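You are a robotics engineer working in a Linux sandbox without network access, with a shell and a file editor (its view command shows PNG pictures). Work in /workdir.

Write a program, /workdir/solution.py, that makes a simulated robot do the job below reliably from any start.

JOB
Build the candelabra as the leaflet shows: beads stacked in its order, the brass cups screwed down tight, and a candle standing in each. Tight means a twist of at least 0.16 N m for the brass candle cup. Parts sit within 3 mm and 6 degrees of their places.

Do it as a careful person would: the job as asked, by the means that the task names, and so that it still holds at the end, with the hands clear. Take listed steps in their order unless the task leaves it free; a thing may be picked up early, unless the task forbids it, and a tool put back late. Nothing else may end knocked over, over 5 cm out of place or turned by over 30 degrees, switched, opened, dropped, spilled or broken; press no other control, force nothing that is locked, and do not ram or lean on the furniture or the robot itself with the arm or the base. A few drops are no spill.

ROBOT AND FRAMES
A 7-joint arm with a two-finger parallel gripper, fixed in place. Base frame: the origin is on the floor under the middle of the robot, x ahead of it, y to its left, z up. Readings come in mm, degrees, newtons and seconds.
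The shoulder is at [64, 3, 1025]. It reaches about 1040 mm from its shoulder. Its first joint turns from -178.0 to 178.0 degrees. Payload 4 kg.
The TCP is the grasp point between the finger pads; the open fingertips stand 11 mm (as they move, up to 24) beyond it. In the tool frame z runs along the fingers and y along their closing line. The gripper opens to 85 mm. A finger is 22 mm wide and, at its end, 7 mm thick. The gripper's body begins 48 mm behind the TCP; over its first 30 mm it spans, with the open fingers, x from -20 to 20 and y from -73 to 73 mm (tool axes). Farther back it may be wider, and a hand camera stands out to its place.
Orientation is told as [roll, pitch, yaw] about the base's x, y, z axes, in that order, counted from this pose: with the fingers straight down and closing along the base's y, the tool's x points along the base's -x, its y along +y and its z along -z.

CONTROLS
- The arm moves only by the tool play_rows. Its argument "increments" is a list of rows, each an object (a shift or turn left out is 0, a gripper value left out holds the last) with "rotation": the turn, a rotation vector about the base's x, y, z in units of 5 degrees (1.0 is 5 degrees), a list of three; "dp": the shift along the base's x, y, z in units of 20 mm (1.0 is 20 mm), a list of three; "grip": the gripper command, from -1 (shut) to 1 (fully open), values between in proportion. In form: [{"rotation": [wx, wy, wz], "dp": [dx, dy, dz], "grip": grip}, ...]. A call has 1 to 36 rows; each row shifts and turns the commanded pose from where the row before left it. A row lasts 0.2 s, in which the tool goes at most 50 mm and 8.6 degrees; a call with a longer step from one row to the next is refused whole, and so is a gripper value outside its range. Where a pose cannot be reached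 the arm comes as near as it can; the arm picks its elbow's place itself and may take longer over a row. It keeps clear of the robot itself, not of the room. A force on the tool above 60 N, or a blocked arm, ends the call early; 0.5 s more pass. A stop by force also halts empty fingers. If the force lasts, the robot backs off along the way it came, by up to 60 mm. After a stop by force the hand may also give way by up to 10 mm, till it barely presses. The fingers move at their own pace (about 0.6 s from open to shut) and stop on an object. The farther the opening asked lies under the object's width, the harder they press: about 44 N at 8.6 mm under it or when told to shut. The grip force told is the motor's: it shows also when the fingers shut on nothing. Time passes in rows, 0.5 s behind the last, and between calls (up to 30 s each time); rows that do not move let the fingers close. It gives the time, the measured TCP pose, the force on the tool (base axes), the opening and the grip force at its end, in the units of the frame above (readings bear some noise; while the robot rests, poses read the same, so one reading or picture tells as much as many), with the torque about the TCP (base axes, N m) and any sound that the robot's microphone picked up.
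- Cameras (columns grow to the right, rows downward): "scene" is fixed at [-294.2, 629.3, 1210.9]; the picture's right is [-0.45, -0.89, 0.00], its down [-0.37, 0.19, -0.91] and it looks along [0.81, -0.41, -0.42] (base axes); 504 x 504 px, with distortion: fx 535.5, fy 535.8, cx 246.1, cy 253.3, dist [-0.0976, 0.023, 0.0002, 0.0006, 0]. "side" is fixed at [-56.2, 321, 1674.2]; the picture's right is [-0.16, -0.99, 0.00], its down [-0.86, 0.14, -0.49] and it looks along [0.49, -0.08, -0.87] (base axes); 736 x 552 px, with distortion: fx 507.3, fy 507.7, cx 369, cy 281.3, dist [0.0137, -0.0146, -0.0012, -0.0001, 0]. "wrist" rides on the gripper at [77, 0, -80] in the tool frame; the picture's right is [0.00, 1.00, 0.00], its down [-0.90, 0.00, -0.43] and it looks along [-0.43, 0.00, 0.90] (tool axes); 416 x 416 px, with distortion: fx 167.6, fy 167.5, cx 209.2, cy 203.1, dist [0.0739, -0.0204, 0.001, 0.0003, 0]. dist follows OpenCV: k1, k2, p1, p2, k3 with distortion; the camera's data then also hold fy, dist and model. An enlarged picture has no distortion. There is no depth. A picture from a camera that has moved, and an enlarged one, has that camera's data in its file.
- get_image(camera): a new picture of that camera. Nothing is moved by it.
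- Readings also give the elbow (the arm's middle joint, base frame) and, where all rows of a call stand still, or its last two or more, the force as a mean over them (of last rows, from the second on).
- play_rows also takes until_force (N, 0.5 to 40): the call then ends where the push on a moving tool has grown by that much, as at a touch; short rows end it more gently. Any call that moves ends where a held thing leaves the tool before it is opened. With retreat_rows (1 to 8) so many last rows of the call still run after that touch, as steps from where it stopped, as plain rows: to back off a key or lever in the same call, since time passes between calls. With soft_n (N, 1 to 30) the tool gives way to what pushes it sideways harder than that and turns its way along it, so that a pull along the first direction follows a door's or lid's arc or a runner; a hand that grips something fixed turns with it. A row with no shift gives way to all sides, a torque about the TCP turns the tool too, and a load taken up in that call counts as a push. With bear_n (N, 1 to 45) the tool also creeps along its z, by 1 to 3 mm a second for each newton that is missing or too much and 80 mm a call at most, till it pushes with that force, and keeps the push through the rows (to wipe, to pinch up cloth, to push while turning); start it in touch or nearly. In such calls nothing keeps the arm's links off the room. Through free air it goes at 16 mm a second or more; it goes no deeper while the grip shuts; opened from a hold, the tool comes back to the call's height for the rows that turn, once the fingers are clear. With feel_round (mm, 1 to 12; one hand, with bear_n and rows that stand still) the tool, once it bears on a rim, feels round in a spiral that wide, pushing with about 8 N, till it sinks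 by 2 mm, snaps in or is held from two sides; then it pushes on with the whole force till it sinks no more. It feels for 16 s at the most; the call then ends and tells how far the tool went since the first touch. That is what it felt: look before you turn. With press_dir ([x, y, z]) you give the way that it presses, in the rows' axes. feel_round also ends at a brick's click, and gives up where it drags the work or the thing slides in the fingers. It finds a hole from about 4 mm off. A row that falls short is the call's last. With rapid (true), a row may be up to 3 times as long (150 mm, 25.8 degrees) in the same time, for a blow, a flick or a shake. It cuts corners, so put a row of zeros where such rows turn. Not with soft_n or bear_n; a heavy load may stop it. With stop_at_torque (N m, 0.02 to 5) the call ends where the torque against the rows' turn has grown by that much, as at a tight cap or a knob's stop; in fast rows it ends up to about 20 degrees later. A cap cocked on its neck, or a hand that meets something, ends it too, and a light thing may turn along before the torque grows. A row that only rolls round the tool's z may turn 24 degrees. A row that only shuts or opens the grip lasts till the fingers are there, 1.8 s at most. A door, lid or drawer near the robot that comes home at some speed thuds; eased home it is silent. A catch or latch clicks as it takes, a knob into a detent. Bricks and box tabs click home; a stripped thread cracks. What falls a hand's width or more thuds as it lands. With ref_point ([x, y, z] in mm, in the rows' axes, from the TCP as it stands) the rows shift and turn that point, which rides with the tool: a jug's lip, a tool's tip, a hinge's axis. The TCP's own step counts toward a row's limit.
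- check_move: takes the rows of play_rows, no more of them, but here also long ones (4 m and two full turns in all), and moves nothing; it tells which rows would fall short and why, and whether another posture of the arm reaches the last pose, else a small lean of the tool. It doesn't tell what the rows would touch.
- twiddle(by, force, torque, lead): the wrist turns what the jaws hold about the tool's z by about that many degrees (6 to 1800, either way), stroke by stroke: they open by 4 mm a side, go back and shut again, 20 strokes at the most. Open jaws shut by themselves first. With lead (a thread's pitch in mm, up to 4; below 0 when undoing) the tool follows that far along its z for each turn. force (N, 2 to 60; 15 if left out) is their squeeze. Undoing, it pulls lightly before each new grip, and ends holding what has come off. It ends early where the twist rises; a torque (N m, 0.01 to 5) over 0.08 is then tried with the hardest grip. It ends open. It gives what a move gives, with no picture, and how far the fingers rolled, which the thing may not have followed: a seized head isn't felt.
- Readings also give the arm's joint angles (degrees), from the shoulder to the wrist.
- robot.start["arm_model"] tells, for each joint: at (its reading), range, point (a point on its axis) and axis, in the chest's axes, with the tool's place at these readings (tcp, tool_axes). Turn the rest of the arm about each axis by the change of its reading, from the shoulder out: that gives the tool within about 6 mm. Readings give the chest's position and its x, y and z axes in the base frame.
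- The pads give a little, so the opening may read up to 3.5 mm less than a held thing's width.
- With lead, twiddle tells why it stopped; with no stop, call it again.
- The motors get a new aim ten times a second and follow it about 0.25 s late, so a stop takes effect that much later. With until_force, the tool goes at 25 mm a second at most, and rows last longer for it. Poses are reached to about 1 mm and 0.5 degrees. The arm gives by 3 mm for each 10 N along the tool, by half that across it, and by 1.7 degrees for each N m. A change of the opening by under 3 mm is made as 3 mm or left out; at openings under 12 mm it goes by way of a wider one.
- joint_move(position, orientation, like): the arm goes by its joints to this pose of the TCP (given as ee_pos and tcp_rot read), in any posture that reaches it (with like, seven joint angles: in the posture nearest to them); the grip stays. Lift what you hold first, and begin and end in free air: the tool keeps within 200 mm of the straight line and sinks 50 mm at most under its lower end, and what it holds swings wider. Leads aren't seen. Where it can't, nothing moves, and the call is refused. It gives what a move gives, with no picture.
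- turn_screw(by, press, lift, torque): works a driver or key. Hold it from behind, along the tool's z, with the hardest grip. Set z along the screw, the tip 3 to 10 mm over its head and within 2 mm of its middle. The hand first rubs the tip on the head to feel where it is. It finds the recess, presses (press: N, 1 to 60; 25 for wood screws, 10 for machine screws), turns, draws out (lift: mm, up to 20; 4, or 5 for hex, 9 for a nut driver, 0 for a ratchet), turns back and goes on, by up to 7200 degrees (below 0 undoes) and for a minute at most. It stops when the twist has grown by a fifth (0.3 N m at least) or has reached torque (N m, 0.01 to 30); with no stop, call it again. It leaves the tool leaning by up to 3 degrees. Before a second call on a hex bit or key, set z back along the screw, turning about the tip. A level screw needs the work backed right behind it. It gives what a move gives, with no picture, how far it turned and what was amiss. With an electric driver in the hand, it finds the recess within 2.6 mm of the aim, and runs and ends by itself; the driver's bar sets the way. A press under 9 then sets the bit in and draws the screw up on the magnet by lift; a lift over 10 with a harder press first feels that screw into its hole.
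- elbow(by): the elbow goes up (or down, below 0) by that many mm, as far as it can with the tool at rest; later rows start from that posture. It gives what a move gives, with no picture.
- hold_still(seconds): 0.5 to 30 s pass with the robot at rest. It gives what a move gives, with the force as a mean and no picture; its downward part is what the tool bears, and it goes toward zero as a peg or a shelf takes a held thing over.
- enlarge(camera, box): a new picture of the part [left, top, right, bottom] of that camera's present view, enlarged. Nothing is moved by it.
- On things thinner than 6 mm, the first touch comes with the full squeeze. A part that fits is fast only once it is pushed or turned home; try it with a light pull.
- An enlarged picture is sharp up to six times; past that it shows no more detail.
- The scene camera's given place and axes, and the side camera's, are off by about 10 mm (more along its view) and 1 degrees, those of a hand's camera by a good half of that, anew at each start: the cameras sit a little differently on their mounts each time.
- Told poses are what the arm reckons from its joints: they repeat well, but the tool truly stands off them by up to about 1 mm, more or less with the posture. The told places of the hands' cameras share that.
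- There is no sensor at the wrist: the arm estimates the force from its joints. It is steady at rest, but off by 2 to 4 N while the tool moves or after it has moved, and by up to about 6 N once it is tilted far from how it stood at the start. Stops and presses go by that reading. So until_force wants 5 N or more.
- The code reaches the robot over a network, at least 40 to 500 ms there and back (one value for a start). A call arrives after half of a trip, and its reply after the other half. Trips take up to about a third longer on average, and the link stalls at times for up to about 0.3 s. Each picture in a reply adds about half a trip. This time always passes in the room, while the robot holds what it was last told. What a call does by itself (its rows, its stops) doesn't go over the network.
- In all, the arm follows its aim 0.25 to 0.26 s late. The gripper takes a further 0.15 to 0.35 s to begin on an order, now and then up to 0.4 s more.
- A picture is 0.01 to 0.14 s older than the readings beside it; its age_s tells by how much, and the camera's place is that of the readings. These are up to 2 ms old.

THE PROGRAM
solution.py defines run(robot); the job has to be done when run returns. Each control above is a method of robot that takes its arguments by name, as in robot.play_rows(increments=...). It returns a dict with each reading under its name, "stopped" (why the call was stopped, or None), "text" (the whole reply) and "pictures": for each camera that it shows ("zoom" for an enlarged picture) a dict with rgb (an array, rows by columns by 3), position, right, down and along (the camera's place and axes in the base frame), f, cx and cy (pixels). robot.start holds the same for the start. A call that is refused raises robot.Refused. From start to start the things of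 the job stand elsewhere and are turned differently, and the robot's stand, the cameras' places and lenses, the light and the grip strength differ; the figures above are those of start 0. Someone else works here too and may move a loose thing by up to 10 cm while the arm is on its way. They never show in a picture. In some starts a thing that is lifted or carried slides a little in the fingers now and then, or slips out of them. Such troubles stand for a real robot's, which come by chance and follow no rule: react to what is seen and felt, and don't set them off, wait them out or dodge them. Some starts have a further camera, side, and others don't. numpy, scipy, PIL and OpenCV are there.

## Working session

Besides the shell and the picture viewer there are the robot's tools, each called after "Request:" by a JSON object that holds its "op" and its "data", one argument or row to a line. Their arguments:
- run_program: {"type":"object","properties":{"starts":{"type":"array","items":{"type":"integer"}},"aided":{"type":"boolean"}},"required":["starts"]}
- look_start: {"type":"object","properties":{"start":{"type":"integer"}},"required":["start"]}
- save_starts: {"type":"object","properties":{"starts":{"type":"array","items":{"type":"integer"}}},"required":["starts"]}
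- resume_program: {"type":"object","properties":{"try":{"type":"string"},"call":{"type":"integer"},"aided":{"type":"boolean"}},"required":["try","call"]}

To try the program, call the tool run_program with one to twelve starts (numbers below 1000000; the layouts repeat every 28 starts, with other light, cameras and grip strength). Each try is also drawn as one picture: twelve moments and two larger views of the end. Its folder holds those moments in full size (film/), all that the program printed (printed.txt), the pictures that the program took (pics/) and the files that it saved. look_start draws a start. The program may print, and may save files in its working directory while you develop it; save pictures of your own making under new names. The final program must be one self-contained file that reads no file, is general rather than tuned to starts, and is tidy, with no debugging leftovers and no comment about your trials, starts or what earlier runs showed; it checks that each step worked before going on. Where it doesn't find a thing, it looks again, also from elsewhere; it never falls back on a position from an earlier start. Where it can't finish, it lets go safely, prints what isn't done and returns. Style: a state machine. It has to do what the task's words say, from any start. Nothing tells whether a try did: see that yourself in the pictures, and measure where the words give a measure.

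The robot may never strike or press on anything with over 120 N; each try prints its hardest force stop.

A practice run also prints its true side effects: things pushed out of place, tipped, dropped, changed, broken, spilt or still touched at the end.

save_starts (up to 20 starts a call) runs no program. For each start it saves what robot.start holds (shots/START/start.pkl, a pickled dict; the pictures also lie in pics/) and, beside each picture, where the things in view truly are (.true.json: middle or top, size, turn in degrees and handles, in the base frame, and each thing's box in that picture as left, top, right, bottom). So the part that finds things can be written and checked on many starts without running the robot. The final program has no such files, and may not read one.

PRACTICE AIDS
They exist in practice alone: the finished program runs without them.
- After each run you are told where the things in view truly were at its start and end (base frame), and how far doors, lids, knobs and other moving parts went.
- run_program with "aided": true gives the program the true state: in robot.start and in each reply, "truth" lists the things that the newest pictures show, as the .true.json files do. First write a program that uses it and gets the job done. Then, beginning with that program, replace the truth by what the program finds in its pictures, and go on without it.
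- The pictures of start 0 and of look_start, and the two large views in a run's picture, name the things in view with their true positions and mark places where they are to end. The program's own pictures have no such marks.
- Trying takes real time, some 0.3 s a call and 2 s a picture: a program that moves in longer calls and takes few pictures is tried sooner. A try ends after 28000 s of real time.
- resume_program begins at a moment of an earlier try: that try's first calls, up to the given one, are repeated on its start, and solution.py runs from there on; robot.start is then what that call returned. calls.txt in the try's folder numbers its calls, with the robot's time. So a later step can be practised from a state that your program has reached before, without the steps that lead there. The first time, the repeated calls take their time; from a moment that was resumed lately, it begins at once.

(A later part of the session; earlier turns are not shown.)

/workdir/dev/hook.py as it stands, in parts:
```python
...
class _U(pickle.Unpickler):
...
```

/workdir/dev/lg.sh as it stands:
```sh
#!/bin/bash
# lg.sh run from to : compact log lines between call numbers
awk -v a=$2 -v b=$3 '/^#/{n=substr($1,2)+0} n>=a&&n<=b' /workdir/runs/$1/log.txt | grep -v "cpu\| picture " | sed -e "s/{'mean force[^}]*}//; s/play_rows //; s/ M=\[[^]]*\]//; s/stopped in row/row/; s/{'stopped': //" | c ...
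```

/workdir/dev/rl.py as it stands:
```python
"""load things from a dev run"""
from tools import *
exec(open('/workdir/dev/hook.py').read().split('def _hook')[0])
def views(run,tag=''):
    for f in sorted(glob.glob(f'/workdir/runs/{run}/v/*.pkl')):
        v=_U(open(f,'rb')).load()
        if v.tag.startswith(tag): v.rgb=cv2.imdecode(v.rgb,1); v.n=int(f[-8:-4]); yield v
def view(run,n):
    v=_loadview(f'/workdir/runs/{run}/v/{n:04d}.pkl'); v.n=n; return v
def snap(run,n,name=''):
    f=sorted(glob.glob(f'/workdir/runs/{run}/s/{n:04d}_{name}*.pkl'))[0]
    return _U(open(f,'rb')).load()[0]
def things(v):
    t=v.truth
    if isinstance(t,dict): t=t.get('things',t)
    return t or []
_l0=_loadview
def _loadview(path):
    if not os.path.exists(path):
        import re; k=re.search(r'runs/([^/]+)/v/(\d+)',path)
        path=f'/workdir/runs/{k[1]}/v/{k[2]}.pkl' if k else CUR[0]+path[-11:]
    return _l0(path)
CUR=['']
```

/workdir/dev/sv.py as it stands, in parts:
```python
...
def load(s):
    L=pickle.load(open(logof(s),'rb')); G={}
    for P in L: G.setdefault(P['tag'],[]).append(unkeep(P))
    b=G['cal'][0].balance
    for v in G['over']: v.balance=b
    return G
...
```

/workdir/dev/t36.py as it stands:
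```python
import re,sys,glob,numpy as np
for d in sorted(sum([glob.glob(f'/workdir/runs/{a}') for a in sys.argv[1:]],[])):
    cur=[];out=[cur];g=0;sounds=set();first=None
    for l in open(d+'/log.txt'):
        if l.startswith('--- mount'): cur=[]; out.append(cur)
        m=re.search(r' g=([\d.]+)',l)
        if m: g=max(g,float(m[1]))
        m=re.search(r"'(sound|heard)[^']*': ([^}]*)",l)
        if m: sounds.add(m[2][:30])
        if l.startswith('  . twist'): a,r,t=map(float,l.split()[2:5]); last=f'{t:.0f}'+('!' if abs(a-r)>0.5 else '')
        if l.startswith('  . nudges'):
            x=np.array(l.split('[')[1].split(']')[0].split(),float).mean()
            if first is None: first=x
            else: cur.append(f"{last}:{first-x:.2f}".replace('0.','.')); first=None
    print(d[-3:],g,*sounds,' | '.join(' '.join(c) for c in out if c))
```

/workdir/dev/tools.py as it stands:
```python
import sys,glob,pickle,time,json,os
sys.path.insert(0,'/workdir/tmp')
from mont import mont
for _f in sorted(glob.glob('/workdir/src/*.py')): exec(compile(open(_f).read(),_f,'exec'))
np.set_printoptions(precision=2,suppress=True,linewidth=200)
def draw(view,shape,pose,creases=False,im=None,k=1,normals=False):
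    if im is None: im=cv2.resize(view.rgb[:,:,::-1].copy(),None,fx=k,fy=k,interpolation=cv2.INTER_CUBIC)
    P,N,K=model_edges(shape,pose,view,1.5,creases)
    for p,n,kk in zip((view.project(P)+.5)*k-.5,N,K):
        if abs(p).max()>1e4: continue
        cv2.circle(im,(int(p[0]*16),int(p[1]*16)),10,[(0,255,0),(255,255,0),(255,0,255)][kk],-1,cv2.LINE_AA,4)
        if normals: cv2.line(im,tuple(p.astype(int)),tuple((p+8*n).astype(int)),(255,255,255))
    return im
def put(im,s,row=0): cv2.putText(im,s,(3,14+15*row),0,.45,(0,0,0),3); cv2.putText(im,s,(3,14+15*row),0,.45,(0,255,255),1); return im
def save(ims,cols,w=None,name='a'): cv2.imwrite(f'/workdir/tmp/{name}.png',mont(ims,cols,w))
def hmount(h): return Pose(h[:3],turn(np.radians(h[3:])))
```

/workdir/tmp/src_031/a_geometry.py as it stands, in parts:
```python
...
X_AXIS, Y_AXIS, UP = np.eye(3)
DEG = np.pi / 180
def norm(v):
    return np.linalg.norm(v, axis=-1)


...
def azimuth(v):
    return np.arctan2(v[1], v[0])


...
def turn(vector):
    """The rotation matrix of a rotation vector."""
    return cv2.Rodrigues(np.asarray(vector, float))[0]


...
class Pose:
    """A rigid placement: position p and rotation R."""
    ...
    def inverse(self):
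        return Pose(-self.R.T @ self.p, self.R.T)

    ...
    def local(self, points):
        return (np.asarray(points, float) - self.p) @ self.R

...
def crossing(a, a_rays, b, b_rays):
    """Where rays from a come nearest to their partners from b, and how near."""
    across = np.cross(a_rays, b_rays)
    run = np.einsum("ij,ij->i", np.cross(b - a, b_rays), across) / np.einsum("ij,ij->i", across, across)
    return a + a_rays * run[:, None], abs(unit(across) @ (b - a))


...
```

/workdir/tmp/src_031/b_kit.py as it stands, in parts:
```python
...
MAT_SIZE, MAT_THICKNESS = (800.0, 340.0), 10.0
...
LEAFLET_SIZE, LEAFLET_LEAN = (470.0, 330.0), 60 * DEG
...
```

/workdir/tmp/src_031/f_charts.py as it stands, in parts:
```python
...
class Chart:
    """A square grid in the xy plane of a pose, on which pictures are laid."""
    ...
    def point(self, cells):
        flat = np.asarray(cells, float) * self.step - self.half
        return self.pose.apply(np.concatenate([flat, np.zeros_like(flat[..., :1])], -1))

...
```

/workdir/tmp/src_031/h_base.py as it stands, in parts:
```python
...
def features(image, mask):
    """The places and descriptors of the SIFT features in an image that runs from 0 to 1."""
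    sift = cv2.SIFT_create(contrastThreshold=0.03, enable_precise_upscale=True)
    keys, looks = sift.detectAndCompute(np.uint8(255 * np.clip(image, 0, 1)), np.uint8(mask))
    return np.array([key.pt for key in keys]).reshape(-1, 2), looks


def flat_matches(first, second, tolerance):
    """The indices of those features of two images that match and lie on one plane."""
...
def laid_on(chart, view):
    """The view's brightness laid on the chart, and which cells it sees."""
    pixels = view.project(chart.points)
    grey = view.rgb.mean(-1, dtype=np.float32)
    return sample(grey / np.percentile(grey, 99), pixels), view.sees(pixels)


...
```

```bash
cd /workdir; cat dev/hook.py; cat > dev/t38.py <<'E'
from rl import *
from rl import _U
import rl
def count(views, mat, gapmax=2):
    def standing(x, y, yaw):
        return (mat @ Pose([x, y, -MAT_THICKNESS], turn(UP * yaw) @ turn(X_AXIS * LEAFLET_LEAN))
                @ Pose([0, LEAFLET_SIZE[1] / 2, 0]))
    chart = Chart(standing(0, MAT_SIZE[1] / 2 + 80, 0), 420, 1.5)
    found = [(view, features(image, seen & (chart.points[..., 2] > mat.p[2] - 20)))
             for view in views for image, seen in [laid_on(chart, view)]]
    points = [np.zeros((0, 3))]; tot=0
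    for (a, in_a), (b, in_b) in itertools.combinations(found, 2):
        if norm(a.pose.p - b.pose.p) > 100:
            i, j = flat_matches(in_a, in_b, 1.5)
            crossed, gap = crossing(a.pose.p, chart.point(in_a[0][i]) - a.pose.p, b.pose.p, chart.point(in_b[0][j]) - b.pose.p)
            tot+=len(i)
            points.append(mat.local(crossed[gap < gapmax]))
    x, y, z = np.concatenate(points).T
    foot = y - (z + MAT_THICKNESS) / np.tan(LEAFLET_LEAN)
    ok=(z > 10) & (z < 300) & (foot > MAT_SIZE[1] / 2 - 30)
    return tot,len(x),ok.sum()
for d in sorted(glob.glob('/workdir/runs/03[35]_*')):
    run=d.split('/')[-1]; CUR[0]=d
    f=sorted(glob.glob(d+'/s/*calibrate*.pkl')) or sorted(glob.glob(d+'/s/*recover*.pkl'))
    job=_U(open(f[0],'rb')).load()[0]
    w=job.world
    lf=w.mat.inverse()@w.leaflet if w.leaflet else None
    f2=sorted(glob.glob(d+'/s/*choose*.pkl'))
    l2=None
    if f2:
        w2=_U(open(f2[0],'rb')).load()[0].world; l2=w.mat.inverse()@w2.leaflet
    fm=lambda l: l and np.r_[l.p[:2],azimuth(l.R[:,0])/DEG].round(0)
    print(run,count(job.views,w.mat),fm(lf),fm(l2), 'mat',w.mat.p.round(0),round(azimuth(w.mat.R[:,1])/DEG),flush=True)
E
cd dev && python t38.py
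```

```text
# ======================= dev hook (appended to dev builds only)
import pickle, time, io, os, json, traceback, builtins
np.set_printoptions(precision=2,suppress=True,linewidth=200)
_G=globals()
class _P(pickle.Pickler):
    def persistent_id(s,o):
        if isinstance(o,_Spy): return ('robot',)
        if isinstance(o,(type,Solid)):
            for k,v in _G.items():
                if v is o and (not isinstance(o,type) or o.__module__==Pose.__module__): return ('g',k)
        if isinstance(o,View):
            if not hasattr(o,'_id'): return None
            return ('view',o._id,o.pose.p,o.pose.R,o.balance)
class _U(pickle.Unpickler):
    robot=None; folder=None
    def persistent_load(s,i):
        if i[0]=='robot': return s.robot
        if i[0]=='g': return _G[i[1]]
        v=_loadview(i[1]); v.pose=Pose(i[2],i[3]); v.balance=i[4]; return v
def _loadview(path):
    u=_U(open(path,'rb')); v=u.load(); v.rgb=cv2.imdecode(v.rgb,1); v._id=path; return v
def _dump(o,path):
    with open(path,'wb') as f: _P(f).dump(o)
class _Spy:
    def __init__(s,robot): s._r=robot; s.start=robot.start; s.Refused=robot.Refused; s.n=0; s.last=robot.start; s.log=open('log.txt','w'); s.t=0; s.truth={}
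    def __getattr__(s,n):
        f=getattr(s._r,n)
        def g(**k):
            try: r=f(**k)
            except s.Refused as e:
                s.log.write(f'REFUSED {n} {e}\n'); raise
            s.n+=1; s.last=r; s.t=r.get('t',s.t)
            if 'ee_pos' in r:
                extra={a:b for a,b in r.items() if a not in ('text','pictures','truth','chest position','chest axes','elbow','joint angles',"joints allow a turn about the tool's z of",'ee_pos','tcp_rot','ft_force','moment','grip_width','gripper_force','t') and b is not None}
                extra={a[:30]:(b[:70] if isinstance(b,str) else b) for a,b in extra.items() if not a.startswith('stopped in')}
                s.log.write(f"#{s.n} {n} {len(k.get('increments',''))} t={r['t']} p={r['ee_pos']} r={r['tcp_rot']} F={r['ft_force']} M={r['moment']} w={r['grip_width']} g={r['gripper_force']} q={np.round(r['joint angles']).astype(int).tolist()} {extra or ''} { {a:b for a,b in k.items() if a!='increments'} or ''}\n"); s.log.flush()
            return r
        return g
def _hook(robot,resume=None):
    spy=_Spy(robot); os.makedirs('v',exist_ok=True); os.makedirs('s',exist_ok=True)
    pic=Arm.picture; tag=['']
    def picture(self,*a,**k):
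        v=pic(self,*a,**k); v.tag=tag[0]; v.truth=spy.last.get('truth'); rgb=v.rgb; v.rgb=cv2.imencode('.png',rgb,[16,1])[1]
        path=os.path.abspath(f'v/{spy.n:04d}.pkl'); _dump(v,path); v.rgb=rgb; v._id=path; spy.log.write(f'#{spy.n} picture {tag[0]}\n'); return v
    Arm.picture=picture
    if resume:
        u=_U(open(resume,'rb')); u.robot=spy; job,name,spy.n=u.load(); job.arm.robot=spy
        for k,v in RESUME_ATTRS.items():
            if not hasattr(job,k): setattr(job,k,v)
    else: job,name=Job(spy),None
    states=[n for n,f in vars(Job).items() if callable(f) and n in STATES]
    for n in states:
        def wrap_(n=n,f=getattr(Job,n)):
            def g(self):
                tag[0]=f'{n} {self.step.name if self.step else ""}'; _dump((self,n,spy.n),f's/{spy.n:04d}_{n}.pkl')
                spy.log.write(f'--- {n} {self.step} (call {spy.n}, t {spy.t})\n'); c=time.process_time()
                try: return f(self)
                except (Trouble,spy.Refused) as e: spy.log.write(f'!!! {e}\n'); print(f'[{spy.n}]',end=' '); raise
                except Exception: spy.log.write('!!! BUG '+traceback.format_exc()); print('BUG',traceback.format_exc()[-600:]); raise
                finally: spy.log.write(f'    cpu {time.process_time()-c:.1f}\n')
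            g.__name__=n; setattr(Job,n,g)
        wrap_()
    _G['note']=lambda *a:(spy.log.write('  . '+' '.join(str(np.round(x,2)) if isinstance(x,(float,np.floating,np.ndarray)) else str(x) for x in a)+'\n'),spy.log.flush())
    if resume:
        first=[getattr(job,name)]; survey=Job.survey
        def g(self): return first.pop() if first else survey(self)
        g.__name__='survey'; Job.survey=g
    if os.path.exists('/workdir/dev/extra.py'): exec(open('/workdir/dev/extra.py').read(),_G,dict(job=job,spy=spy))
    job.run(); print('t',spy.t,'calls',spy.n,'cpu %.0f'%time.process_time())
STATES='survey calibrate choose look search pick carry set_aside thread stand screw set_down let_go check recover inspect leave mount regrip put_down haul'.split()
RESUME_ATTRS={'rolled':0.0,'width':0.0,'early':False,'brought_out':set()}
def note(*a): pass
def _gap(f,start):
    u=_U(open(f,'rb')); job=u.load()[0]
    if 'ee_pos' in start: return norm(job.arm.tool.p-start['ee_pos'])
    return norm((job.arm.tool@CAMERA).p-list(start['pictures'].values())[0]['position'])
def run(robot):
    resume=None
    if robot.start.get('t',0)>0.3 or 'wrist' not in robot.start.get('pictures',{}): resume=min(open('/workdir/dev/resume.txt').read().split(),key=lambda f:_gap(f,robot.start))
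    _hook(robot,resume)
033_start56 (496, 366, np.int64(314)) [101. 339.  -1.] [102. 339.  -1.] mat [534. 250. 739.] 45
033_start57 (171, 87, np.int64(73)) [-14. 368.  -8.] [-18. 371.  -8.] mat [600. 256. 747.] 48
033_start59 (686, 496, np.int64(460)) [-43. 320.  -4.] [-47. 323.  -3.] mat [552. 202. 755.] 45
033_start61 (440, 96, np.int64(84)) [ 41. 333. -11.] [ 64. 328. -10.] mat [594. 280. 755.] 45
033_start62 (871, 527, np.int64(513)) [ 37. 310.  -4.] [ 24. 313.  -3.] mat [582. 172. 747.] 45
033_start66 (471, 434, np.int64(393)) [-37. 335.  11.] [-36. 336.  12.] mat [462. 292. 771.] 39
033_start70 (687, 677, np.int64(620)) [-12. 313.  -7.] [ -6. 312.  -8.] mat [564. 304. 739.] 45
033_start71 (305, 288, np.int64(264)) [-24. 354.  16.] [-48. 344.  15.] mat [600. 268. 739.] 45
033_start74 (982, 584, np.int64(551)) [ 81. 306.  -1.] [106. 311.  -2.] mat [516. 274. 763.] 45
033_start75 (334, 247, np.int64(220)) [ 53. 365.  -5.] [ 74. 366.  -5.] mat [492. 370. 763.] 45
033_start79 (679, 250, np.int64(221)) [-53. 330.  -3.] [-50. 329.  -4.] mat [438. 292. 763.] 48
033_start80 (768, 663, np.int64(632)) [-107.  312.    1.] [-114.  314.    2.] mat [558. 190. 755.] 48
035_start100 (464, 431, np.int64(408)) [-59. 345.  17.] [-34. 351.  16.] mat [522. 280. 755.] 45
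035_start101 (260, 255, np.int64(234)) [-101.  344.   -4.] [-88. 349.  -4.] mat [486. 370. 747.] 45
035_start103 (268, 109, np.int64(104)) [ 56. 355.  -5.] [ 67. 353.  -5.] mat [504. 376. 755.] 45
035_start104 (83, 0, np.int64(0)) None None mat [528. 334. 739.] 45
035_start86 (441, 114, np.int64(107)) [  1. 342.  13.] [-41. 336.  16.] mat [564. 238. 747.] 45
035_start88 (669, 632, np.int64(574)) [-14. 333.  -1.] [-12. 330.  -2.] mat [492. 304. 747.] 45
035_start91 (650, 439, np.int64(438)) [-31. 290.   2.] [-32. 295.   2.] mat [576. -26. 739.] 0
035_start92 (248, 122, np.int64(120)) [  5. 336.  -9.] [ 23. 334.  -9.] mat [582. 316. 747.] 45
035_start93 (744, 493, np.int64(416)) [ 22. 341.   8.] [ 31. 346.   9.] mat [444. 334. 763.] 45
035_start95 (972, 295, np.int64(290)) [ 17. 301.  -1.] [ 11. 299.  -1.] mat [462. 334. 747.] 45
035_start96 (375, 94, np.int64(81)) [126. 342.   4.] [125. 342.   4.] mat [468. 388. 747.] 45
035_start97 (714, 692, np.int64(663)) [-50. 314.   7.] [-39. 318.   7.] mat [540. 358. 739.] 45
```

```bash
cd /workdir; cat > dev/t39.py <<'E'
from rl import *
from rl import _U
def pts(views, mat):
    def standing(x, y, yaw):
        return (mat @ Pose([x, y, -MAT_THICKNESS], turn(UP * yaw) @ turn(X_AXIS * LEAFLET_LEAN))
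                @ Pose([0, LEAFLET_SIZE[1] / 2, 0]))
    chart = Chart(standing(0, MAT_SIZE[1] / 2 + 80, 0), 420, 1.5)
    found = [(view, features(image, seen & (chart.points[..., 2] > mat.p[2] - 20)))
             for view in views for image, seen in [laid_on(chart, view)]]
    ims=[]
    for k,view in enumerate(views):
        image,seen=laid_on(chart,view); im=cv2.cvtColor(np.uint8(np.clip(image*seen,0,1)*255),8)
        for p in found[k][1][0]: cv2.circle(im,tuple(p.astype(int)),2,(0,0,255))
        ims.append(put(im,str(k)))
    save(ims,6,280)
    for (ka,(a, in_a)), (kb,(b, in_b)) in itertools.combinations(enumerate(found), 2):
        if norm(a.pose.p - b.pose.p) > 100:
            i, j = flat_matches(in_a, in_b, 1.5)
            if len(i):
                crossed, gap = crossing(a.pose.p, chart.point(in_a[0][i]) - a.pose.p, b.pose.p, chart.point(in_b[0][j]) - b.pose.p)
                print(ka,kb,len(i),np.median(gap),np.median(mat.local(crossed),0))
d='/workdir/runs/035_start104'; CUR[0]=d
job=_U(open(sorted(glob.glob(d+'/s/*recover*.pkl'))[0],'rb')).load()[0]
pts(job.views,job.world.mat)
E
cd dev && python t39.py
```

```text
0 1 34 9.97830254306534 [ 40.94 317.89 122.47]
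8 12 32 4.9281573582255245 [-50.98 305.6   43.32]
12 16 17 5.127625543167685 [-149.55  322.77   42.34]
```

View /workdir/tmp/a.png

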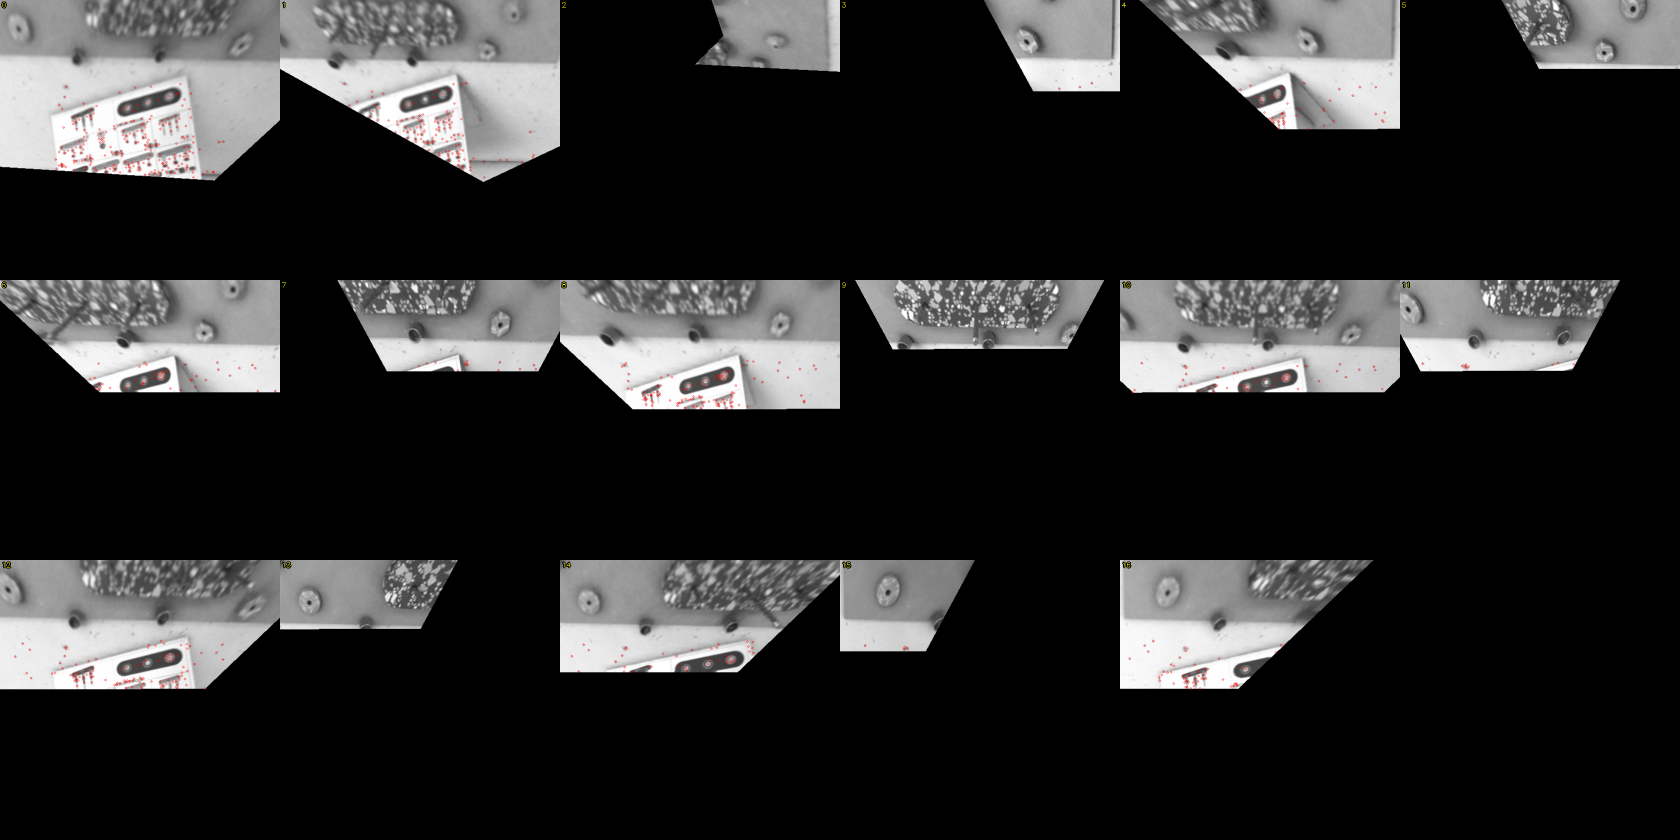

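```bash
cd /workdir; cat runs/035_start103/printed.txt | cut -c1-150; grep -n "^--- \(mount\|screw\|stand\|check\)" runs/035_start103/log.txt | tail -32; cd dev; python t36.py '035_*'
```

```text
done: teal cone on the short rod
done: purple hexagon on the tall rod
done: red cone on the medium rod
done: yellow ball on the short rod
done: pink ball on the tall rod
done: yellow cube on the medium rod
done: red disc on the short rod
done: green cube on the tall rod
done: blue disc on the medium rod
done: orange disc on the tall rod
done: white hexagon on the medium rod
done: blue ball on the tall rod
done: cup on the short rod
done: cup on the medium rod
done: cup on the tall rod
[1096] stand, candle on the short rod: it stopped -0.2 mm into its way in
[1103] stand, candle on the short rod: it stopped -0.3 mm into its way in
[1110] stand, candle on the short rod: it stopped -0.6 mm into its way in
[1117] stand, candle on the short rod: it stopped 0.4 mm into its way in
[1124] stand, candle on the short rod: it stopped -0.6 mm into its way in
[1131] stand, candle on the short rod: it stopped -0.3 mm into its way in
[1138] stand, candle on the short rod: it stopped -0.7 mm into its way in
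[1145] stand, candle on the short rod: it stopped -0.4 mm into its way in
[1152] stand, candle on the short rod: it stopped 0.4 mm into its way in
[1158] stand, candle on the short rod: it stopped -0.3 mm into its way in
[1165] stand, candle on the short rod: it stopped -0.7 mm into its way in
[1172] stand, candle on the short rod: it stopped 0.1 mm into its way in
Not done: candle on the short rod, candle on the medium rod, candle on the tall rod
t 1970.3 calls 1179 cpu 174
146:--- check purple hexagon on the tall rod (call 80, t 172.1)
188:--- check red cone on the medium rod (call 101, t 220.3)
230:--- check yellow ball on the short rod (call 122, t 258.8)
274:--- check pink ball on the tall rod (call 144, t 306.8)
317:--- check yellow cube on the medium rod (call 165, t 348.0)
359:--- check red disc on the short rod (call 186, t 388.2)
402:--- check green cube on the tall rod (call 208, t 433.1)
445:--- check blue disc on the medium rod (call 229, t 477.8)
486:--- check orange disc on the tall rod (call 249, t 514.3)
530:--- check white hexagon on the medium rod (call 270, t 556.6)
573:--- check blue ball on the tall rod (call 292, t 599.8)
605:--- mount cup on the short rod (call 307, t 631.7)
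616:--- screw cup on the short rod (call 314, t 649.7)
870:--- check cup on the short rod (call 525, t 948.6)
968:--- mount cup on the medium rod (call 575, t 1050.6)
980:--- screw cup on the medium rod (call 583, t 1068.2)
1314:--- check cup on the medium rod (call 864, t 1445.9)
1391:--- mount cup on the tall rod (call 904, t 1547.6)
1402:--- screw cup on the tall rod (call 911, t 1563.1)
1606:--- check cup on the tall rod (call 1078, t 1819.1)
1639:--- stand candle on the short rod (call 1093, t 1851.6)
1656:--- stand candle on the short rod (call 1100, t 1861.6)
1673:--- stand candle on the short rod (call 1107, t 1870.7)
1690:--- stand candle on the short rod (call 1114, t 1878.8)
1707:--- stand candle on the short rod (call 1121, t 1887.6)
1724:--- stand candle on the short rod (call 1128, t 1896.0)
1741:--- stand candle on the short rod (call 1135, t 1904.5)
1758:--- stand candle on the short rod (call 1142, t 1912.9)
1775:--- stand candle on the short rod (call 1149, t 1921.4)
1792:--- stand candle on the short rod (call 1156, t 1930.2)
1808:--- stand candle on the short rod (call 1162, t 1937.5)
1825:--- stand candle on the short rod (call 1169, t 1945.9)
100 27.6 1459!:.22 1479!:.33 | 1463!:.24 1483!:.29 | 1457!:.21 1473!:.24
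101 23.5 1460!:.35 1476!:.20 | 1356!:.10 1460!:.28 1487!:.32 | 1466!:.31 1494!:.19
103 25.7 297!:.05 451!:.07 1066:.04 1100!:.01 1430:-.00 1488!:.34 1505!:.14 1523!:.31 1542!:.35 | 165:-.02 255:-.02 495:.04 563!:.06 654:.18 684:-.04 774:.10 834!:.15 911!:-.07 1151:-.05 1312!:-.08 1402!:-.03 1462:.06 1494!:.32 1511!:.22 | 248!:.09 743:.16 1448:.07 1508:.26 1530!:.24
104 0.2 
t86 44.8 1453!:.30 1471!:.48 | 1450!:.20 1474!:.57 | 1467!:.42 1483!:.64
t88 32.6 1001!:-.12 1296!:-.04 1427:.21 1457:.16 1479!:.47 1495!:.36 | 1449!:.19 1466!:.18 | 1461!:.35 1477!:.27
t91 28.7 1469!:.37 1489!:.30 | 776!:.16 1427:.00 1478!:.38 1494!:.24 | 276!:.02 624!:.11 1113!:.02 1364!:-.03 1465!:.42 1484!:.35
t92 25.7 1464!:.30 1494:.45 | 1427:.04 1452!:.09 1480!:.29 1503!:.30 | 1463!:.34 1483!:.31
t93 36.9 1458!:.40 1474!:.54 | 1461!:.36 1477!:.45 | 1468!:.33 1484!:.43
t95 36.9 'thud' 1464!:.38 1480!:.48 | 1453!:.08 1470!:.56 1487!:.39 | 289!:-.05 984!:.14 1124!:.24 1154:-.01 1469:.29 1485!:.44
t96 28.4 1459!:.31 1489!:.35 | 1467!:.48 1488!:.24 | 1427:.05 1458!:.27 1474!:.36
t97 30.8 1427:.20 1457:.30 | 1455:.16 1475!:.49 1492!:.47 | 1463!:.21 1484!:.40
```

View /workdir/runs/035_start103/film.png

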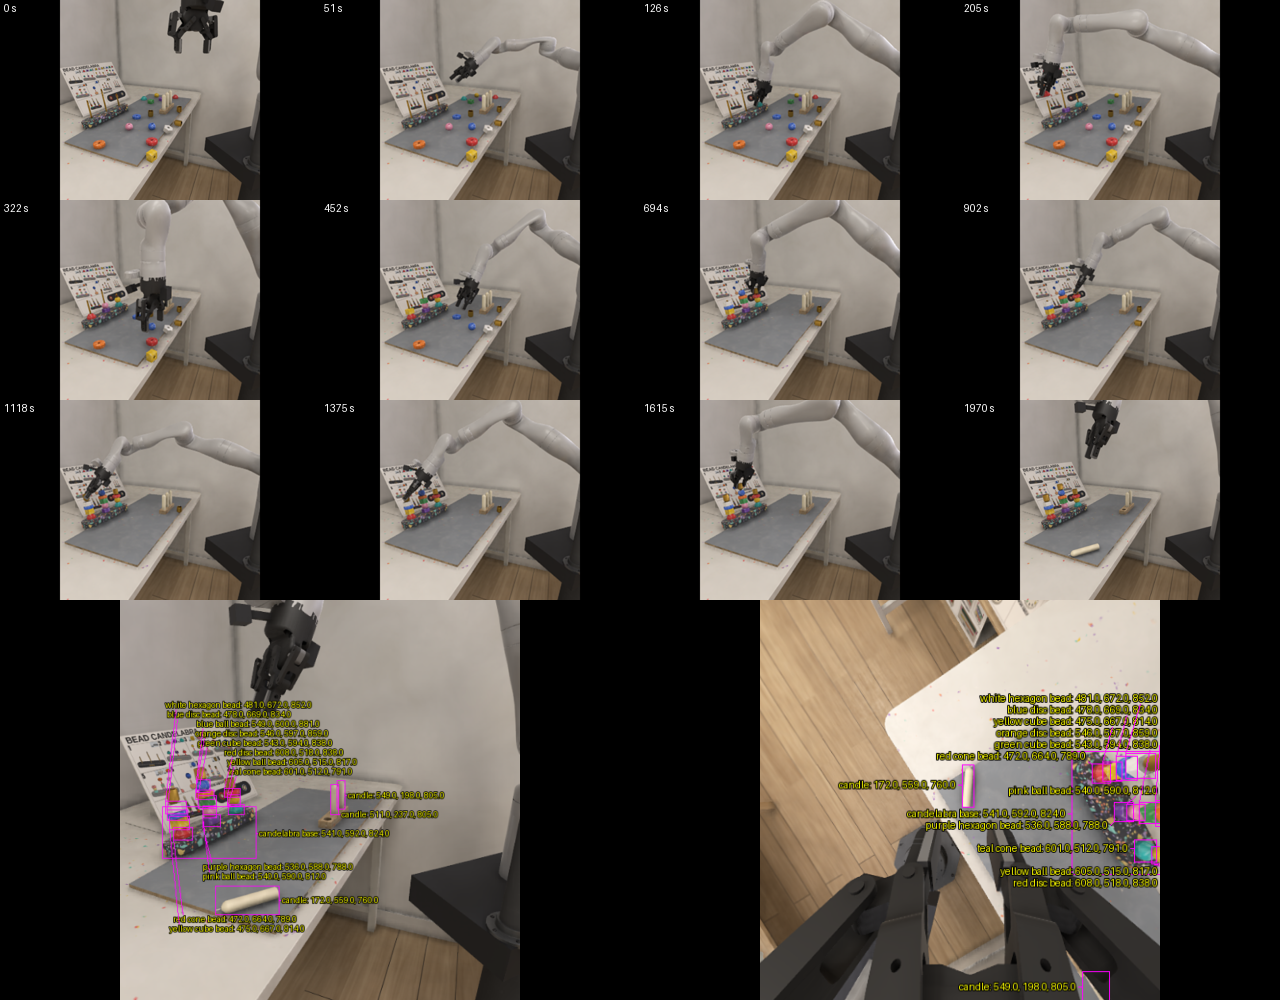

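```bash
cd /workdir; dev/lg.sh 035_start103 1078 1179 215 | head -130
```

```text
#1078 2 t=1819.1 p=[560.9, 603.2, 973.6] r=[-9.2, 31.1, -97.4] F=[0.1, 1.0, 0.5] w=40.3 g=0.0 q=[39, 63, -4, 24, -24, 77, 47]  
--- check cup on the tall rod (call 1078, t 1819.1)
  . seated 0.68 [ 0.37  0.15 -1.78 -0.33  0.6  -0.  ]
--- choose cup on the tall rod (call 1079, t 1819.1)
--- look candle on the short rod (call 1079, t 1819.1)
#1080 11 t=1822.7 p=[451.6, 175.1, 953.3] r=[0.5, 38.1, -101.0] F=[0.1, 2.2, 0.7] w=85.2 g=0.1 q=[-14, 20, -15, 117, -48, 46, 114]  
#1082 5 t=1825.1 p=[474.4, 287.7, 985.7] r=[0.1, 0.2, -101.3] F=[-0.1, -1.0, -1.1] w=85.2 g=0.1 q=[41, 29, 11, 79, -6, 72, 49]  
  . stock candle 0.98 51.24 [549.61 197.22 804.47] [ 0. -0.  1.]
  . stock candle 0.96 47.68 [510.65 235.94 804.68] [0.   0.01 1.  ]
  . stock candle 0.82 32.26 [471.73 274.37 804.29] [0.01 0.03 1.  ]
--- pick candle on the short rod (call 1083, t 1825.1)
  . grasp 0.77 40.0 [ 0.   -8.51 35.14] 20.3
#1084 19 t=1834.8 p=[419.3, 311.9, 903.4] r=[2.4, 40.7, 149.9] F=[1.9, -0.8, 0.8] w=37.5 g=0.0 q=[100, 47, 57, 101, 4, 47, -88]  
  . confirm 1.0 [471.78 275.05 804.39] [ 0.06  0.68  0.1   1.17 -0.65  0.  ]
#1086 1 t=1836.0 p=[417.7, 310.6, 903.1] r=[1.0, 40.5, 149.0] F=[1.6, -1.3, 0.2] w=37.5 g=0.2 q=[101, 46, 57, 103, 4, 45, -89]  
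#1087 22 t=1841.3 p=[464.3, 279.2, 839.6] r=[1.1, 40.5, 149.0] F=[0.8, -1.3, 1.1] w=37.5 g=0.1 q=[92, 52, 53, 106, 2, 33, -87]  {'until_force': 9.0}
#1088 1 t=1842.6 p=[464.2, 279.4, 839.8] r=[0.4, 40.4, 148.6] F=[1.1, -1.2, 0.8] w=21.7 g=25.4 q=[92, 52, 53, 107, 2, 32, -87]  
#1089 3 t=1843.9 p=[464.1, 279.2, 874.8] r=[0.4, 40.4, 148.6] F=[1.0, -1.5, 0.5] w=21.7 g=24.3 q=[93, 48, 55, 106, 4, 36, -86]  
--- carry candle on the short rod (call 1089, t 1843.9)
#1090 elbow 0 t=1846.4 p=[464.1, 279.5, 874.7] r=[0.5, 40.4, 148.6] F=[2.1, -1.0, -0.1] w=21.7 g=24.9 q=[70, 38, 18, 105, 43, 46, -121] {'out of reach, approached as fa': 'row 1'} {'by': 250}
#1091 22 t=1851.6 p=[620.6, 529.8, 990.2] r=[0.3, 29.7, -136.4] F=[0.3, -1.1, 2.6] w=21.7 g=24.3 q=[37, 48, -17, 52, 17, 52, -8]  
  . held 24 0.68 [-0.1  0.   0.2  0.1] 49 0.95 [-1.  -0.   2.3  1.2] 51 0.97 [-1.8 -0.   2.   0.1] 50 0.95 [-0.8 -0.   2.7  1.8]
  . base [-0.03  0.36 -0.24 -0.01 -0.01  0.44]
--- stand candle on the short rod (call 1093, t 1851.6)
#1094 2 t=1854.5 p=[617.7, 529.4, 971.0] r=[0.0, 27.7, -136.1] F=[0.1, -1.4, 0.2] w=21.7 g=24.7 q=[37, 50, -17, 51, 17, 53, -8]  
#1095 1 t=1855.3 p=[619.0, 528.1, 970.9] r=[0.0, 27.7, -136.6] F=[0.3, -0.6, 0.4] w=21.7 g=24.8 q=[37, 50, -17, 52, 17, 53, -8]  
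#1096 11 t=1858.1 p=[619.0, 527.9, 966.7] r=[0.0, 27.8, -136.6] F=[1.3, -0.1, 2.6] w=21.7 g=24.6 q=[37, 50, -17, 52, 17, 52, -8] 'row 10: the force on the tool changed by as much as was ask'} {'until_force': 6.0}
  . entered -0.22
!!! it stopped -0.2 mm into its way in
--- recover candle on the short rod (call 1096, t 1858.1)
#1097 3 t=1860.2 p=[627.1, 537.4, 1028.5] r=[-0.2, 27.4, -136.2] F=[0.6, -0.7, -0.9] w=21.7 g=24.7 q=[38, 52, -17, 37, 16, 65, -5]  
--- carry candle on the short rod (call 1097, t 1860.2)
#1098 3 t=1861.6 p=[621.9, 531.2, 988.0] r=[-0.1, 27.8, -136.2] F=[-0.1, -1.1, 2.0] w=21.7 g=25.0 q=[37, 50, -17, 48, 16, 56, -7]  
  . held 13 0.55 [-0.1  0.   0.2 -0. ] 48 0.96 [-1.5 -0.1  3.7  1.6] 50 0.96 [-2.7 -0.1  3.4  0.1] 50 0.96 [-2.5 -0.1  3.6  0.5]
  . base [ 0.08  0.36 -0.03 -0.    0.    0.46]
--- stand candle on the short rod (call 1100, t 1861.6)
#1101 2 t=1864.4 p=[618.0, 529.1, 970.0] r=[-0.2, 25.5, -136.2] F=[0.5, -0.5, 0.3] w=21.7 g=24.3 q=[37, 52, -17, 47, 16, 58, -7]  
#1102 1 t=1865.3 p=[618.5, 527.8, 971.6] r=[-0.7, 25.3, -136.9] F=[0.7, 0.2, -0.6] w=21.7 g=25.4 q=[37, 52, -17, 47, 15, 58, -7]  
#1103 10 t=1867.9 p=[617.6, 527.2, 967.4] r=[-0.5, 25.8, -136.8] F=[1.1, -0.1, 0.8] w=21.7 g=25.1 q=[37, 51, -16, 49, 16, 56, -7] 'row 9: the force on the tool changed by as much as was aske'} {'until_force': 6.0}
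  . entered -0.26
!!! it stopped -0.3 mm into its way in
--- recover candle on the short rod (call 1103, t 1867.9)
#1104 3 t=1869.3 p=[627.0, 536.5, 1030.2] r=[-0.9, 25.3, -137.0] F=[0.8, -0.2, 0.0] w=21.7 g=25.0 q=[39, 54, -17, 31, 14, 71, -4]  
--- carry candle on the short rod (call 1104, t 1869.3)
#1105 3 t=1870.7 p=[621.9, 530.7, 990.5] r=[-0.9, 25.7, -137.1] F=[-1.0, -0.9, 2.1] w=21.7 g=25.0 q=[38, 52, -16, 43, 15, 61, -6]  
  . held 6 0.38 [-0.1 -0.1  0.  -0.4] 49 0.99 [-2.1 -0.2  4.6  1. ] 53 1.0 [-3.2 -0.2  4.7  0. ] 53 1.0 [-3.5 -0.2  4.6 -0.5]
  . base [ 0.13  0.31  0.11 -0.01  0.    0.47]
--- stand candle on the short rod (call 1107, t 1870.7)
#1108 2 t=1872.8 p=[619.1, 527.1, 970.7] r=[-1.3, 24.2, -137.2] F=[0.8, -1.3, -0.1] w=21.7 g=24.8 q=[37, 52, -16, 44, 14, 60, -6]  
#1109 1 t=1873.8 p=[618.2, 527.7, 970.9] r=[-1.1, 23.8, -136.6] F=[0.8, -0.7, -0.5] w=21.7 g=24.6 q=[37, 53, -17, 43, 14, 61, -5]  
#1110 10 t=1876.0 p=[617.2, 526.7, 967.7] r=[-1.0, 24.1, -136.6] F=[1.0, 0.9, 1.8] w=21.7 g=24.3 q=[37, 52, -16, 45, 14, 60, -6] 'row 7: the force on the tool changed by as much as was aske'} {'until_force': 6.0}
  . entered -0.64
!!! it stopped -0.6 mm into its way in
--- recover candle on the short rod (call 1110, t 1876.0)
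#1111 3 t=1877.5 p=[627.6, 536.8, 1030.5] r=[-1.5, 23.9, -137.3] F=[1.6, -1.2, 0.9] w=21.7 g=24.3 q=[39, 56, -16, 26, 14, 75, -3]  
--- carry candle on the short rod (call 1111, t 1877.5)
#1112 3 t=1878.8 p=[621.5, 531.2, 989.6] r=[-1.5, 24.2, -137.3] F=[0.6, -1.8, 1.6] w=21.7 g=24.6 q=[38, 53, -16, 40, 14, 64, -5]  
  . held 16 0.48 [-0.2 -0.  -0.1 -0.4] 37 0.85 [-2.  -0.   3.9  0.4] 50 0.95 [-3.1 -0.   4.1 -0.5] 48 0.92 [-3.4 -0.   3.9 -0.9]
  . base [-0.12  0.49 -0.05 -0.    0.01  0.48]
--- stand candle on the short rod (call 1114, t 1878.8)
#1115 2 t=1880.9 p=[620.2, 530.1, 970.7] r=[-1.5, 23.8, -137.3] F=[0.3, -0.5, -0.1] w=21.7 g=25.3 q=[38, 53, -16, 42, 14, 62, -6]  
#1116 1 t=1881.9 p=[619.6, 530.6, 972.6] r=[-1.8, 24.4, -137.4] F=[0.5, -0.6, 0.3] w=21.7 g=25.0 q=[37, 53, -16, 43, 14, 61, -6]  
#1117 10 t=1884.8 p=[618.4, 529.3, 967.2] r=[-1.8, 24.8, -137.5] F=[0.3, -0.5, 1.4] w=21.7 g=24.4 q=[37, 52, -16, 46, 14, 58, -6] 'row 10: the force on the tool changed by as much as was ask'} {'until_force': 6.0}
  . entered 0.4
!!! it stopped 0.4 mm into its way in
--- recover candle on the short rod (call 1117, t 1884.8)
#1118 3 t=1886.2 p=[626.6, 537.9, 1031.4] r=[-1.2, 23.8, -136.8] F=[1.2, 0.8, 1.0] w=21.7 g=25.1 q=[40, 56, -16, 25, 13, 76, -3]  
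--- carry candle on the short rod (call 1118, t 1886.2)
#1119 3 t=1887.6 p=[621.6, 531.5, 990.3] r=[-1.2, 24.1, -136.9] F=[0.3, -1.7, 2.2] w=21.7 g=24.9 q=[38, 53, -16, 39, 13, 65, -5]  
  . held 15 0.49 [-0.2 -0.  -0.1 -0.4] 41 0.91 [-2.2 -0.1  4.1  0.3] 51 0.95 [-3.3 -0.1  4.4 -0.5] 50 0.95 [-3.3 -0.1  4.3 -0.5]
  . base [-0.    0.39 -0.27 -0.   -0.    0.48]
--- stand candle on the short rod (call 1121, t 1887.6)
#1122 2 t=1889.7 p=[616.7, 529.0, 971.3] r=[-1.3, 23.8, -136.9] F=[-0.6, -0.5, -0.4] w=21.7 g=25.1 q=[38, 53, -16, 44, 13, 61, -5]  
#1123 1 t=1890.5 p=[616.5, 528.3, 971.1] r=[-2.0, 24.1, -137.2] F=[0.2, 0.6, 0.0] w=21.7 g=24.9 q=[37, 52, -16, 44, 13, 60, -5]  
#1124 10 t=1893.2 p=[615.6, 527.3, 968.1] r=[-2.0, 24.7, -137.3] F=[0.5, 0.1, 0.8] w=21.7 g=24.9 q=[37, 52, -16, 47, 13, 58, -6] 'row 10: the force on the tool changed by as much as was ask'} {'until_force': 6.0}
  . entered -0.6
!!! it stopped -0.6 mm into its way in
--- recover candle on the short rod (call 1124, t 1893.2)
#1125 3 t=1894.6 p=[627.5, 538.2, 1030.9] r=[-1.5, 23.9, -137.5] F=[0.8, 0.8, 0.8] w=21.7 g=25.0 q=[40, 56, -15, 25, 13, 75, -4]  
--- carry candle on the short rod (call 1125, t 1894.6)
#1126 3 t=1896.0 p=[621.5, 530.6, 989.7] r=[-1.6, 24.3, -137.6] F=[0.4, -0.7, 3.0] w=21.7 g=25.3 q=[38, 53, -15, 40, 13, 64, -5]  
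  . held 16 0.56 [-0.1 -0.1  0.1 -0.6] 46 0.97 [-1.8 -0.1  3.  -0.2] 51 0.99 [-2.4 -0.1  3.3 -0.4] 49 0.95 [-2.6 -0.1  3.1 -0.9]
  . base [-0.02  0.57 -0.06 -0.01  0.    0.49]
--- stand candle on the short rod (call 1128, t 1896.0)
#1129 2 t=1898.0 p=[620.6, 528.1, 970.8] r=[-2.1, 23.7, -137.8] F=[0.9, 0.0, 0.3] w=21.7 g=24.5 q=[37, 53, -15, 43, 12, 62, -5]  
#1130 1 t=1898.9 p=[619.3, 527.8, 971.4] r=[-2.6, 23.9, -137.6] F=[1.4, 0.2, -0.5] w=21.7 g=24.9 q=[37, 53, -16, 43, 12, 61, -5]  
#1131 11 t=1901.6 p=[619.8, 527.1, 967.5] r=[-2.5, 23.8, -137.6] F=[0.7, -0.2, 0.5] w=21.7 g=25.1 q=[37, 53, -16, 44, 12, 60, -5] 'row 10: the force on the tool changed by as much as was ask'} {'until_force': 6.0}
  . entered -0.33
!!! it stopped -0.3 mm into its way in
--- recover candle on the short rod (call 1131, t 1901.6)
#1132 3 t=1903.1 p=[625.9, 537.1, 1030.3] r=[-2.5, 23.8, -137.5] F=[0.4, -0.4, 1.5] w=21.7 g=24.9 q=[39, 56, -15, 26, 12, 75, -3]  
--- carry candle on the short rod (call 1132, t 1903.1)
#1133 3 t=1904.5 p=[620.8, 531.2, 989.7] r=[-2.0, 24.3, -137.4] F=[-0.4, -1.7, 1.4] w=21.7 g=24.4 q=[38, 53, -15, 40, 12, 64, -4]  
  . held 20 0.55 [-0.2  0.  -0.1 -0.5] 46 0.95 [-1.9 -0.   3.  -0.2] 52 0.98 [-2.5  0.   3.2 -0.6] 48 0.92 [-3.   0.   2.9 -1.4]
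  . base [ 0.06  0.47 -0.2   0.    0.01  0.5 ]
--- stand candle on the short rod (call 1135, t 1904.5)
#1136 2 t=1906.7 p=[618.0, 531.6, 970.9] r=[-2.0, 24.1, -137.4] F=[0.2, 0.0, -0.3] w=21.7 g=25.4 q=[38, 53, -15, 43, 12, 61, -5]  
#1137 1 t=1907.6 p=[617.5, 530.6, 970.7] r=[-2.5, 23.8, -137.6] F=[-0.2, 0.0, -0.2] w=21.7 g=24.8 q=[38, 53, -15, 43, 12, 61, -5]  
#1138 11 t=1910.1 p=[617.7, 530.3, 967.6] r=[-2.3, 23.7, -137.5] F=[1.2, 0.8, 1.2] w=21.7 g=25.0 q=[38, 53, -15, 43, 12, 61, -5] 'row 9: the force on the tool changed by as much as was aske'} {'until_force': 6.0}
  . entered -0.7
!!! it stopped -0.7 mm into its way in
--- recover candle on the short rod (call 1138, t 1910.1)
#1139 3 t=1911.6 p=[626.9, 536.8, 1030.7] r=[-2.4, 23.7, -137.5] F=[0.2, 0.2, 0.5] w=21.7 g=25.3 q=[40, 56, -15, 25, 11, 76, -3]  
--- carry candle on the short rod (call 1139, t 1911.6)
#1140 3 t=1912.9 p=[621.0, 531.0, 990.0] r=[-2.4, 24.0, -137.6] F=[1.5, -0.3, 1.2] w=21.7 g=24.6 q=[38, 53, -15, 39, 11, 64, -4]  
  . held 18 0.52 [-0.3 -0.  -0.1 -0.7] 44 0.92 [-2.3 -0.1  3.9 -0.3] 55 1.0 [-3.3 -0.   4.2 -0.8] 54 1.0 [-3.2 -0.   4.1 -0.9]
  . base [ 0.24  0.43  0.12 -0.    0.01  0.51]
--- stand candle on the short rod (call 1142, t 1912.9)
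#1143 2 t=1915.0 p=[617.1, 526.7, 971.1] r=[-2.6, 24.1, -137.7] F=[0.7, -1.4, 0.0] w=21.7 g=24.8 q=[37, 52, -15, 45, 11, 60, -5]  
#1144 1 t=1915.9 p=[618.2, 526.3, 972.5] r=[-2.6, 24.1, -137.7] F=[0.5, -1.2, -0.4] w=21.7 g=24.7 q=[37, 52, -15, 44, 11, 60, -4]  
#1145 11 t=1918.6 p=[617.7, 526.2, 968.1] r=[-2.4, 24.1, -137.6] F=[1.0, -0.4, 1.5] w=21.7 g=25.0 q=[37, 52, -15, 45, 12, 60, -5] 'row 10: the force on the tool changed by as much as was ask'} {'until_force': 6.0}
  . entered -0.37
!!! it stopped -0.4 mm into its way in
--- recover candle on the short rod (call 1145, t 1918.6)
#1146 3 t=1920.0 p=[626.8, 537.2, 1031.2] r=[-2.4, 24.0, -137.5] F=[1.3, 0.1, 0.5] w=21.7 g=24.4 q=[39, 56, -14, 26, 11, 75, -3]  
--- carry candle on the short rod (call 1146, t 1920.0)
#1147 3 t=1921.4 p=[622.3, 530.9, 991.1] r=[-2.4, 24.4, -137.6] F=[0.6, 0.1, 1.4] w=21.7 g=24.8 q=[38, 53, -14, 40, 11, 64, -4]  
  . held 16 0.48 [-0.1 -0.   0.  -0.7] 48 0.96 [-2.2 -0.1  3.9 -0.3] 52 0.98 [-2.8 -0.   4.1 -0.6] 50 0.92 [-3.  -0.   4.  -0.9]
  . base [ 0.16  0.63 -0.03  0.   -0.    0.5 ]
--- stand candle on the short rod (call 1149, t 1921.4)
#1150 2 t=1923.6 p=[621.1, 530.4, 971.1] r=[-2.4, 24.0, -137.6] F=[-0.1, -0.4, 0.7] w=21.7 g=24.9 q=[38, 53, -14, 43, 11, 61, -4]  
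#1151 1 t=1924.5 p=[622.5, 529.3, 971.2] r=[-2.9, 23.8, -137.8] F=[0.0, 0.3, -0.2] w=21.7 g=24.8 q=[37, 54, -15, 42, 11, 62, -4]  
#1152 11 t=1927.5 p=[621.0, 528.9, 966.8] r=[-2.8, 24.1, -137.8] F=[1.0, -0.1, 0.9] w=21.7 g=24.6 q=[37, 53, -15, 44, 11, 60, -4] 'row 11: the force on the tool changed by as much as was ask'} {'until_force': 6.0}
  . entered 0.44
!!! it stopped 0.4 mm into its way in
--- recover candle on the short rod (call 1152, t 1927.5)
#1153 3 t=1928.8 p=[627.0, 538.2, 1030.2] r=[-2.5, 23.4, -137.6] F=[2.1, 0.5, -0.2] w=21.7 g=24.4 q=[40, 57, -14, 23, 10, 77, -2]  
--- carry candle on the short rod (call 1153, t 1928.8)
#1154 3 t=1930.2 p=[621.2, 531.0, 990.2] r=[-2.5, 24.0, -137.7] F=[0.5, -0.5, 2.3] w=21.7 g=24.6 q=[38, 53, -14, 39, 11, 65, -4]  
  . held 17 0.53 [-0.3 -0.  -0.2 -0.7] 39 0.87 [-2.3 -0.1  4.1 -0. ] 54 0.99 [-3.5 -0.   4.5 -0.7] 54 0.99 [-3.6 -0.   4.5 -0.8]
```

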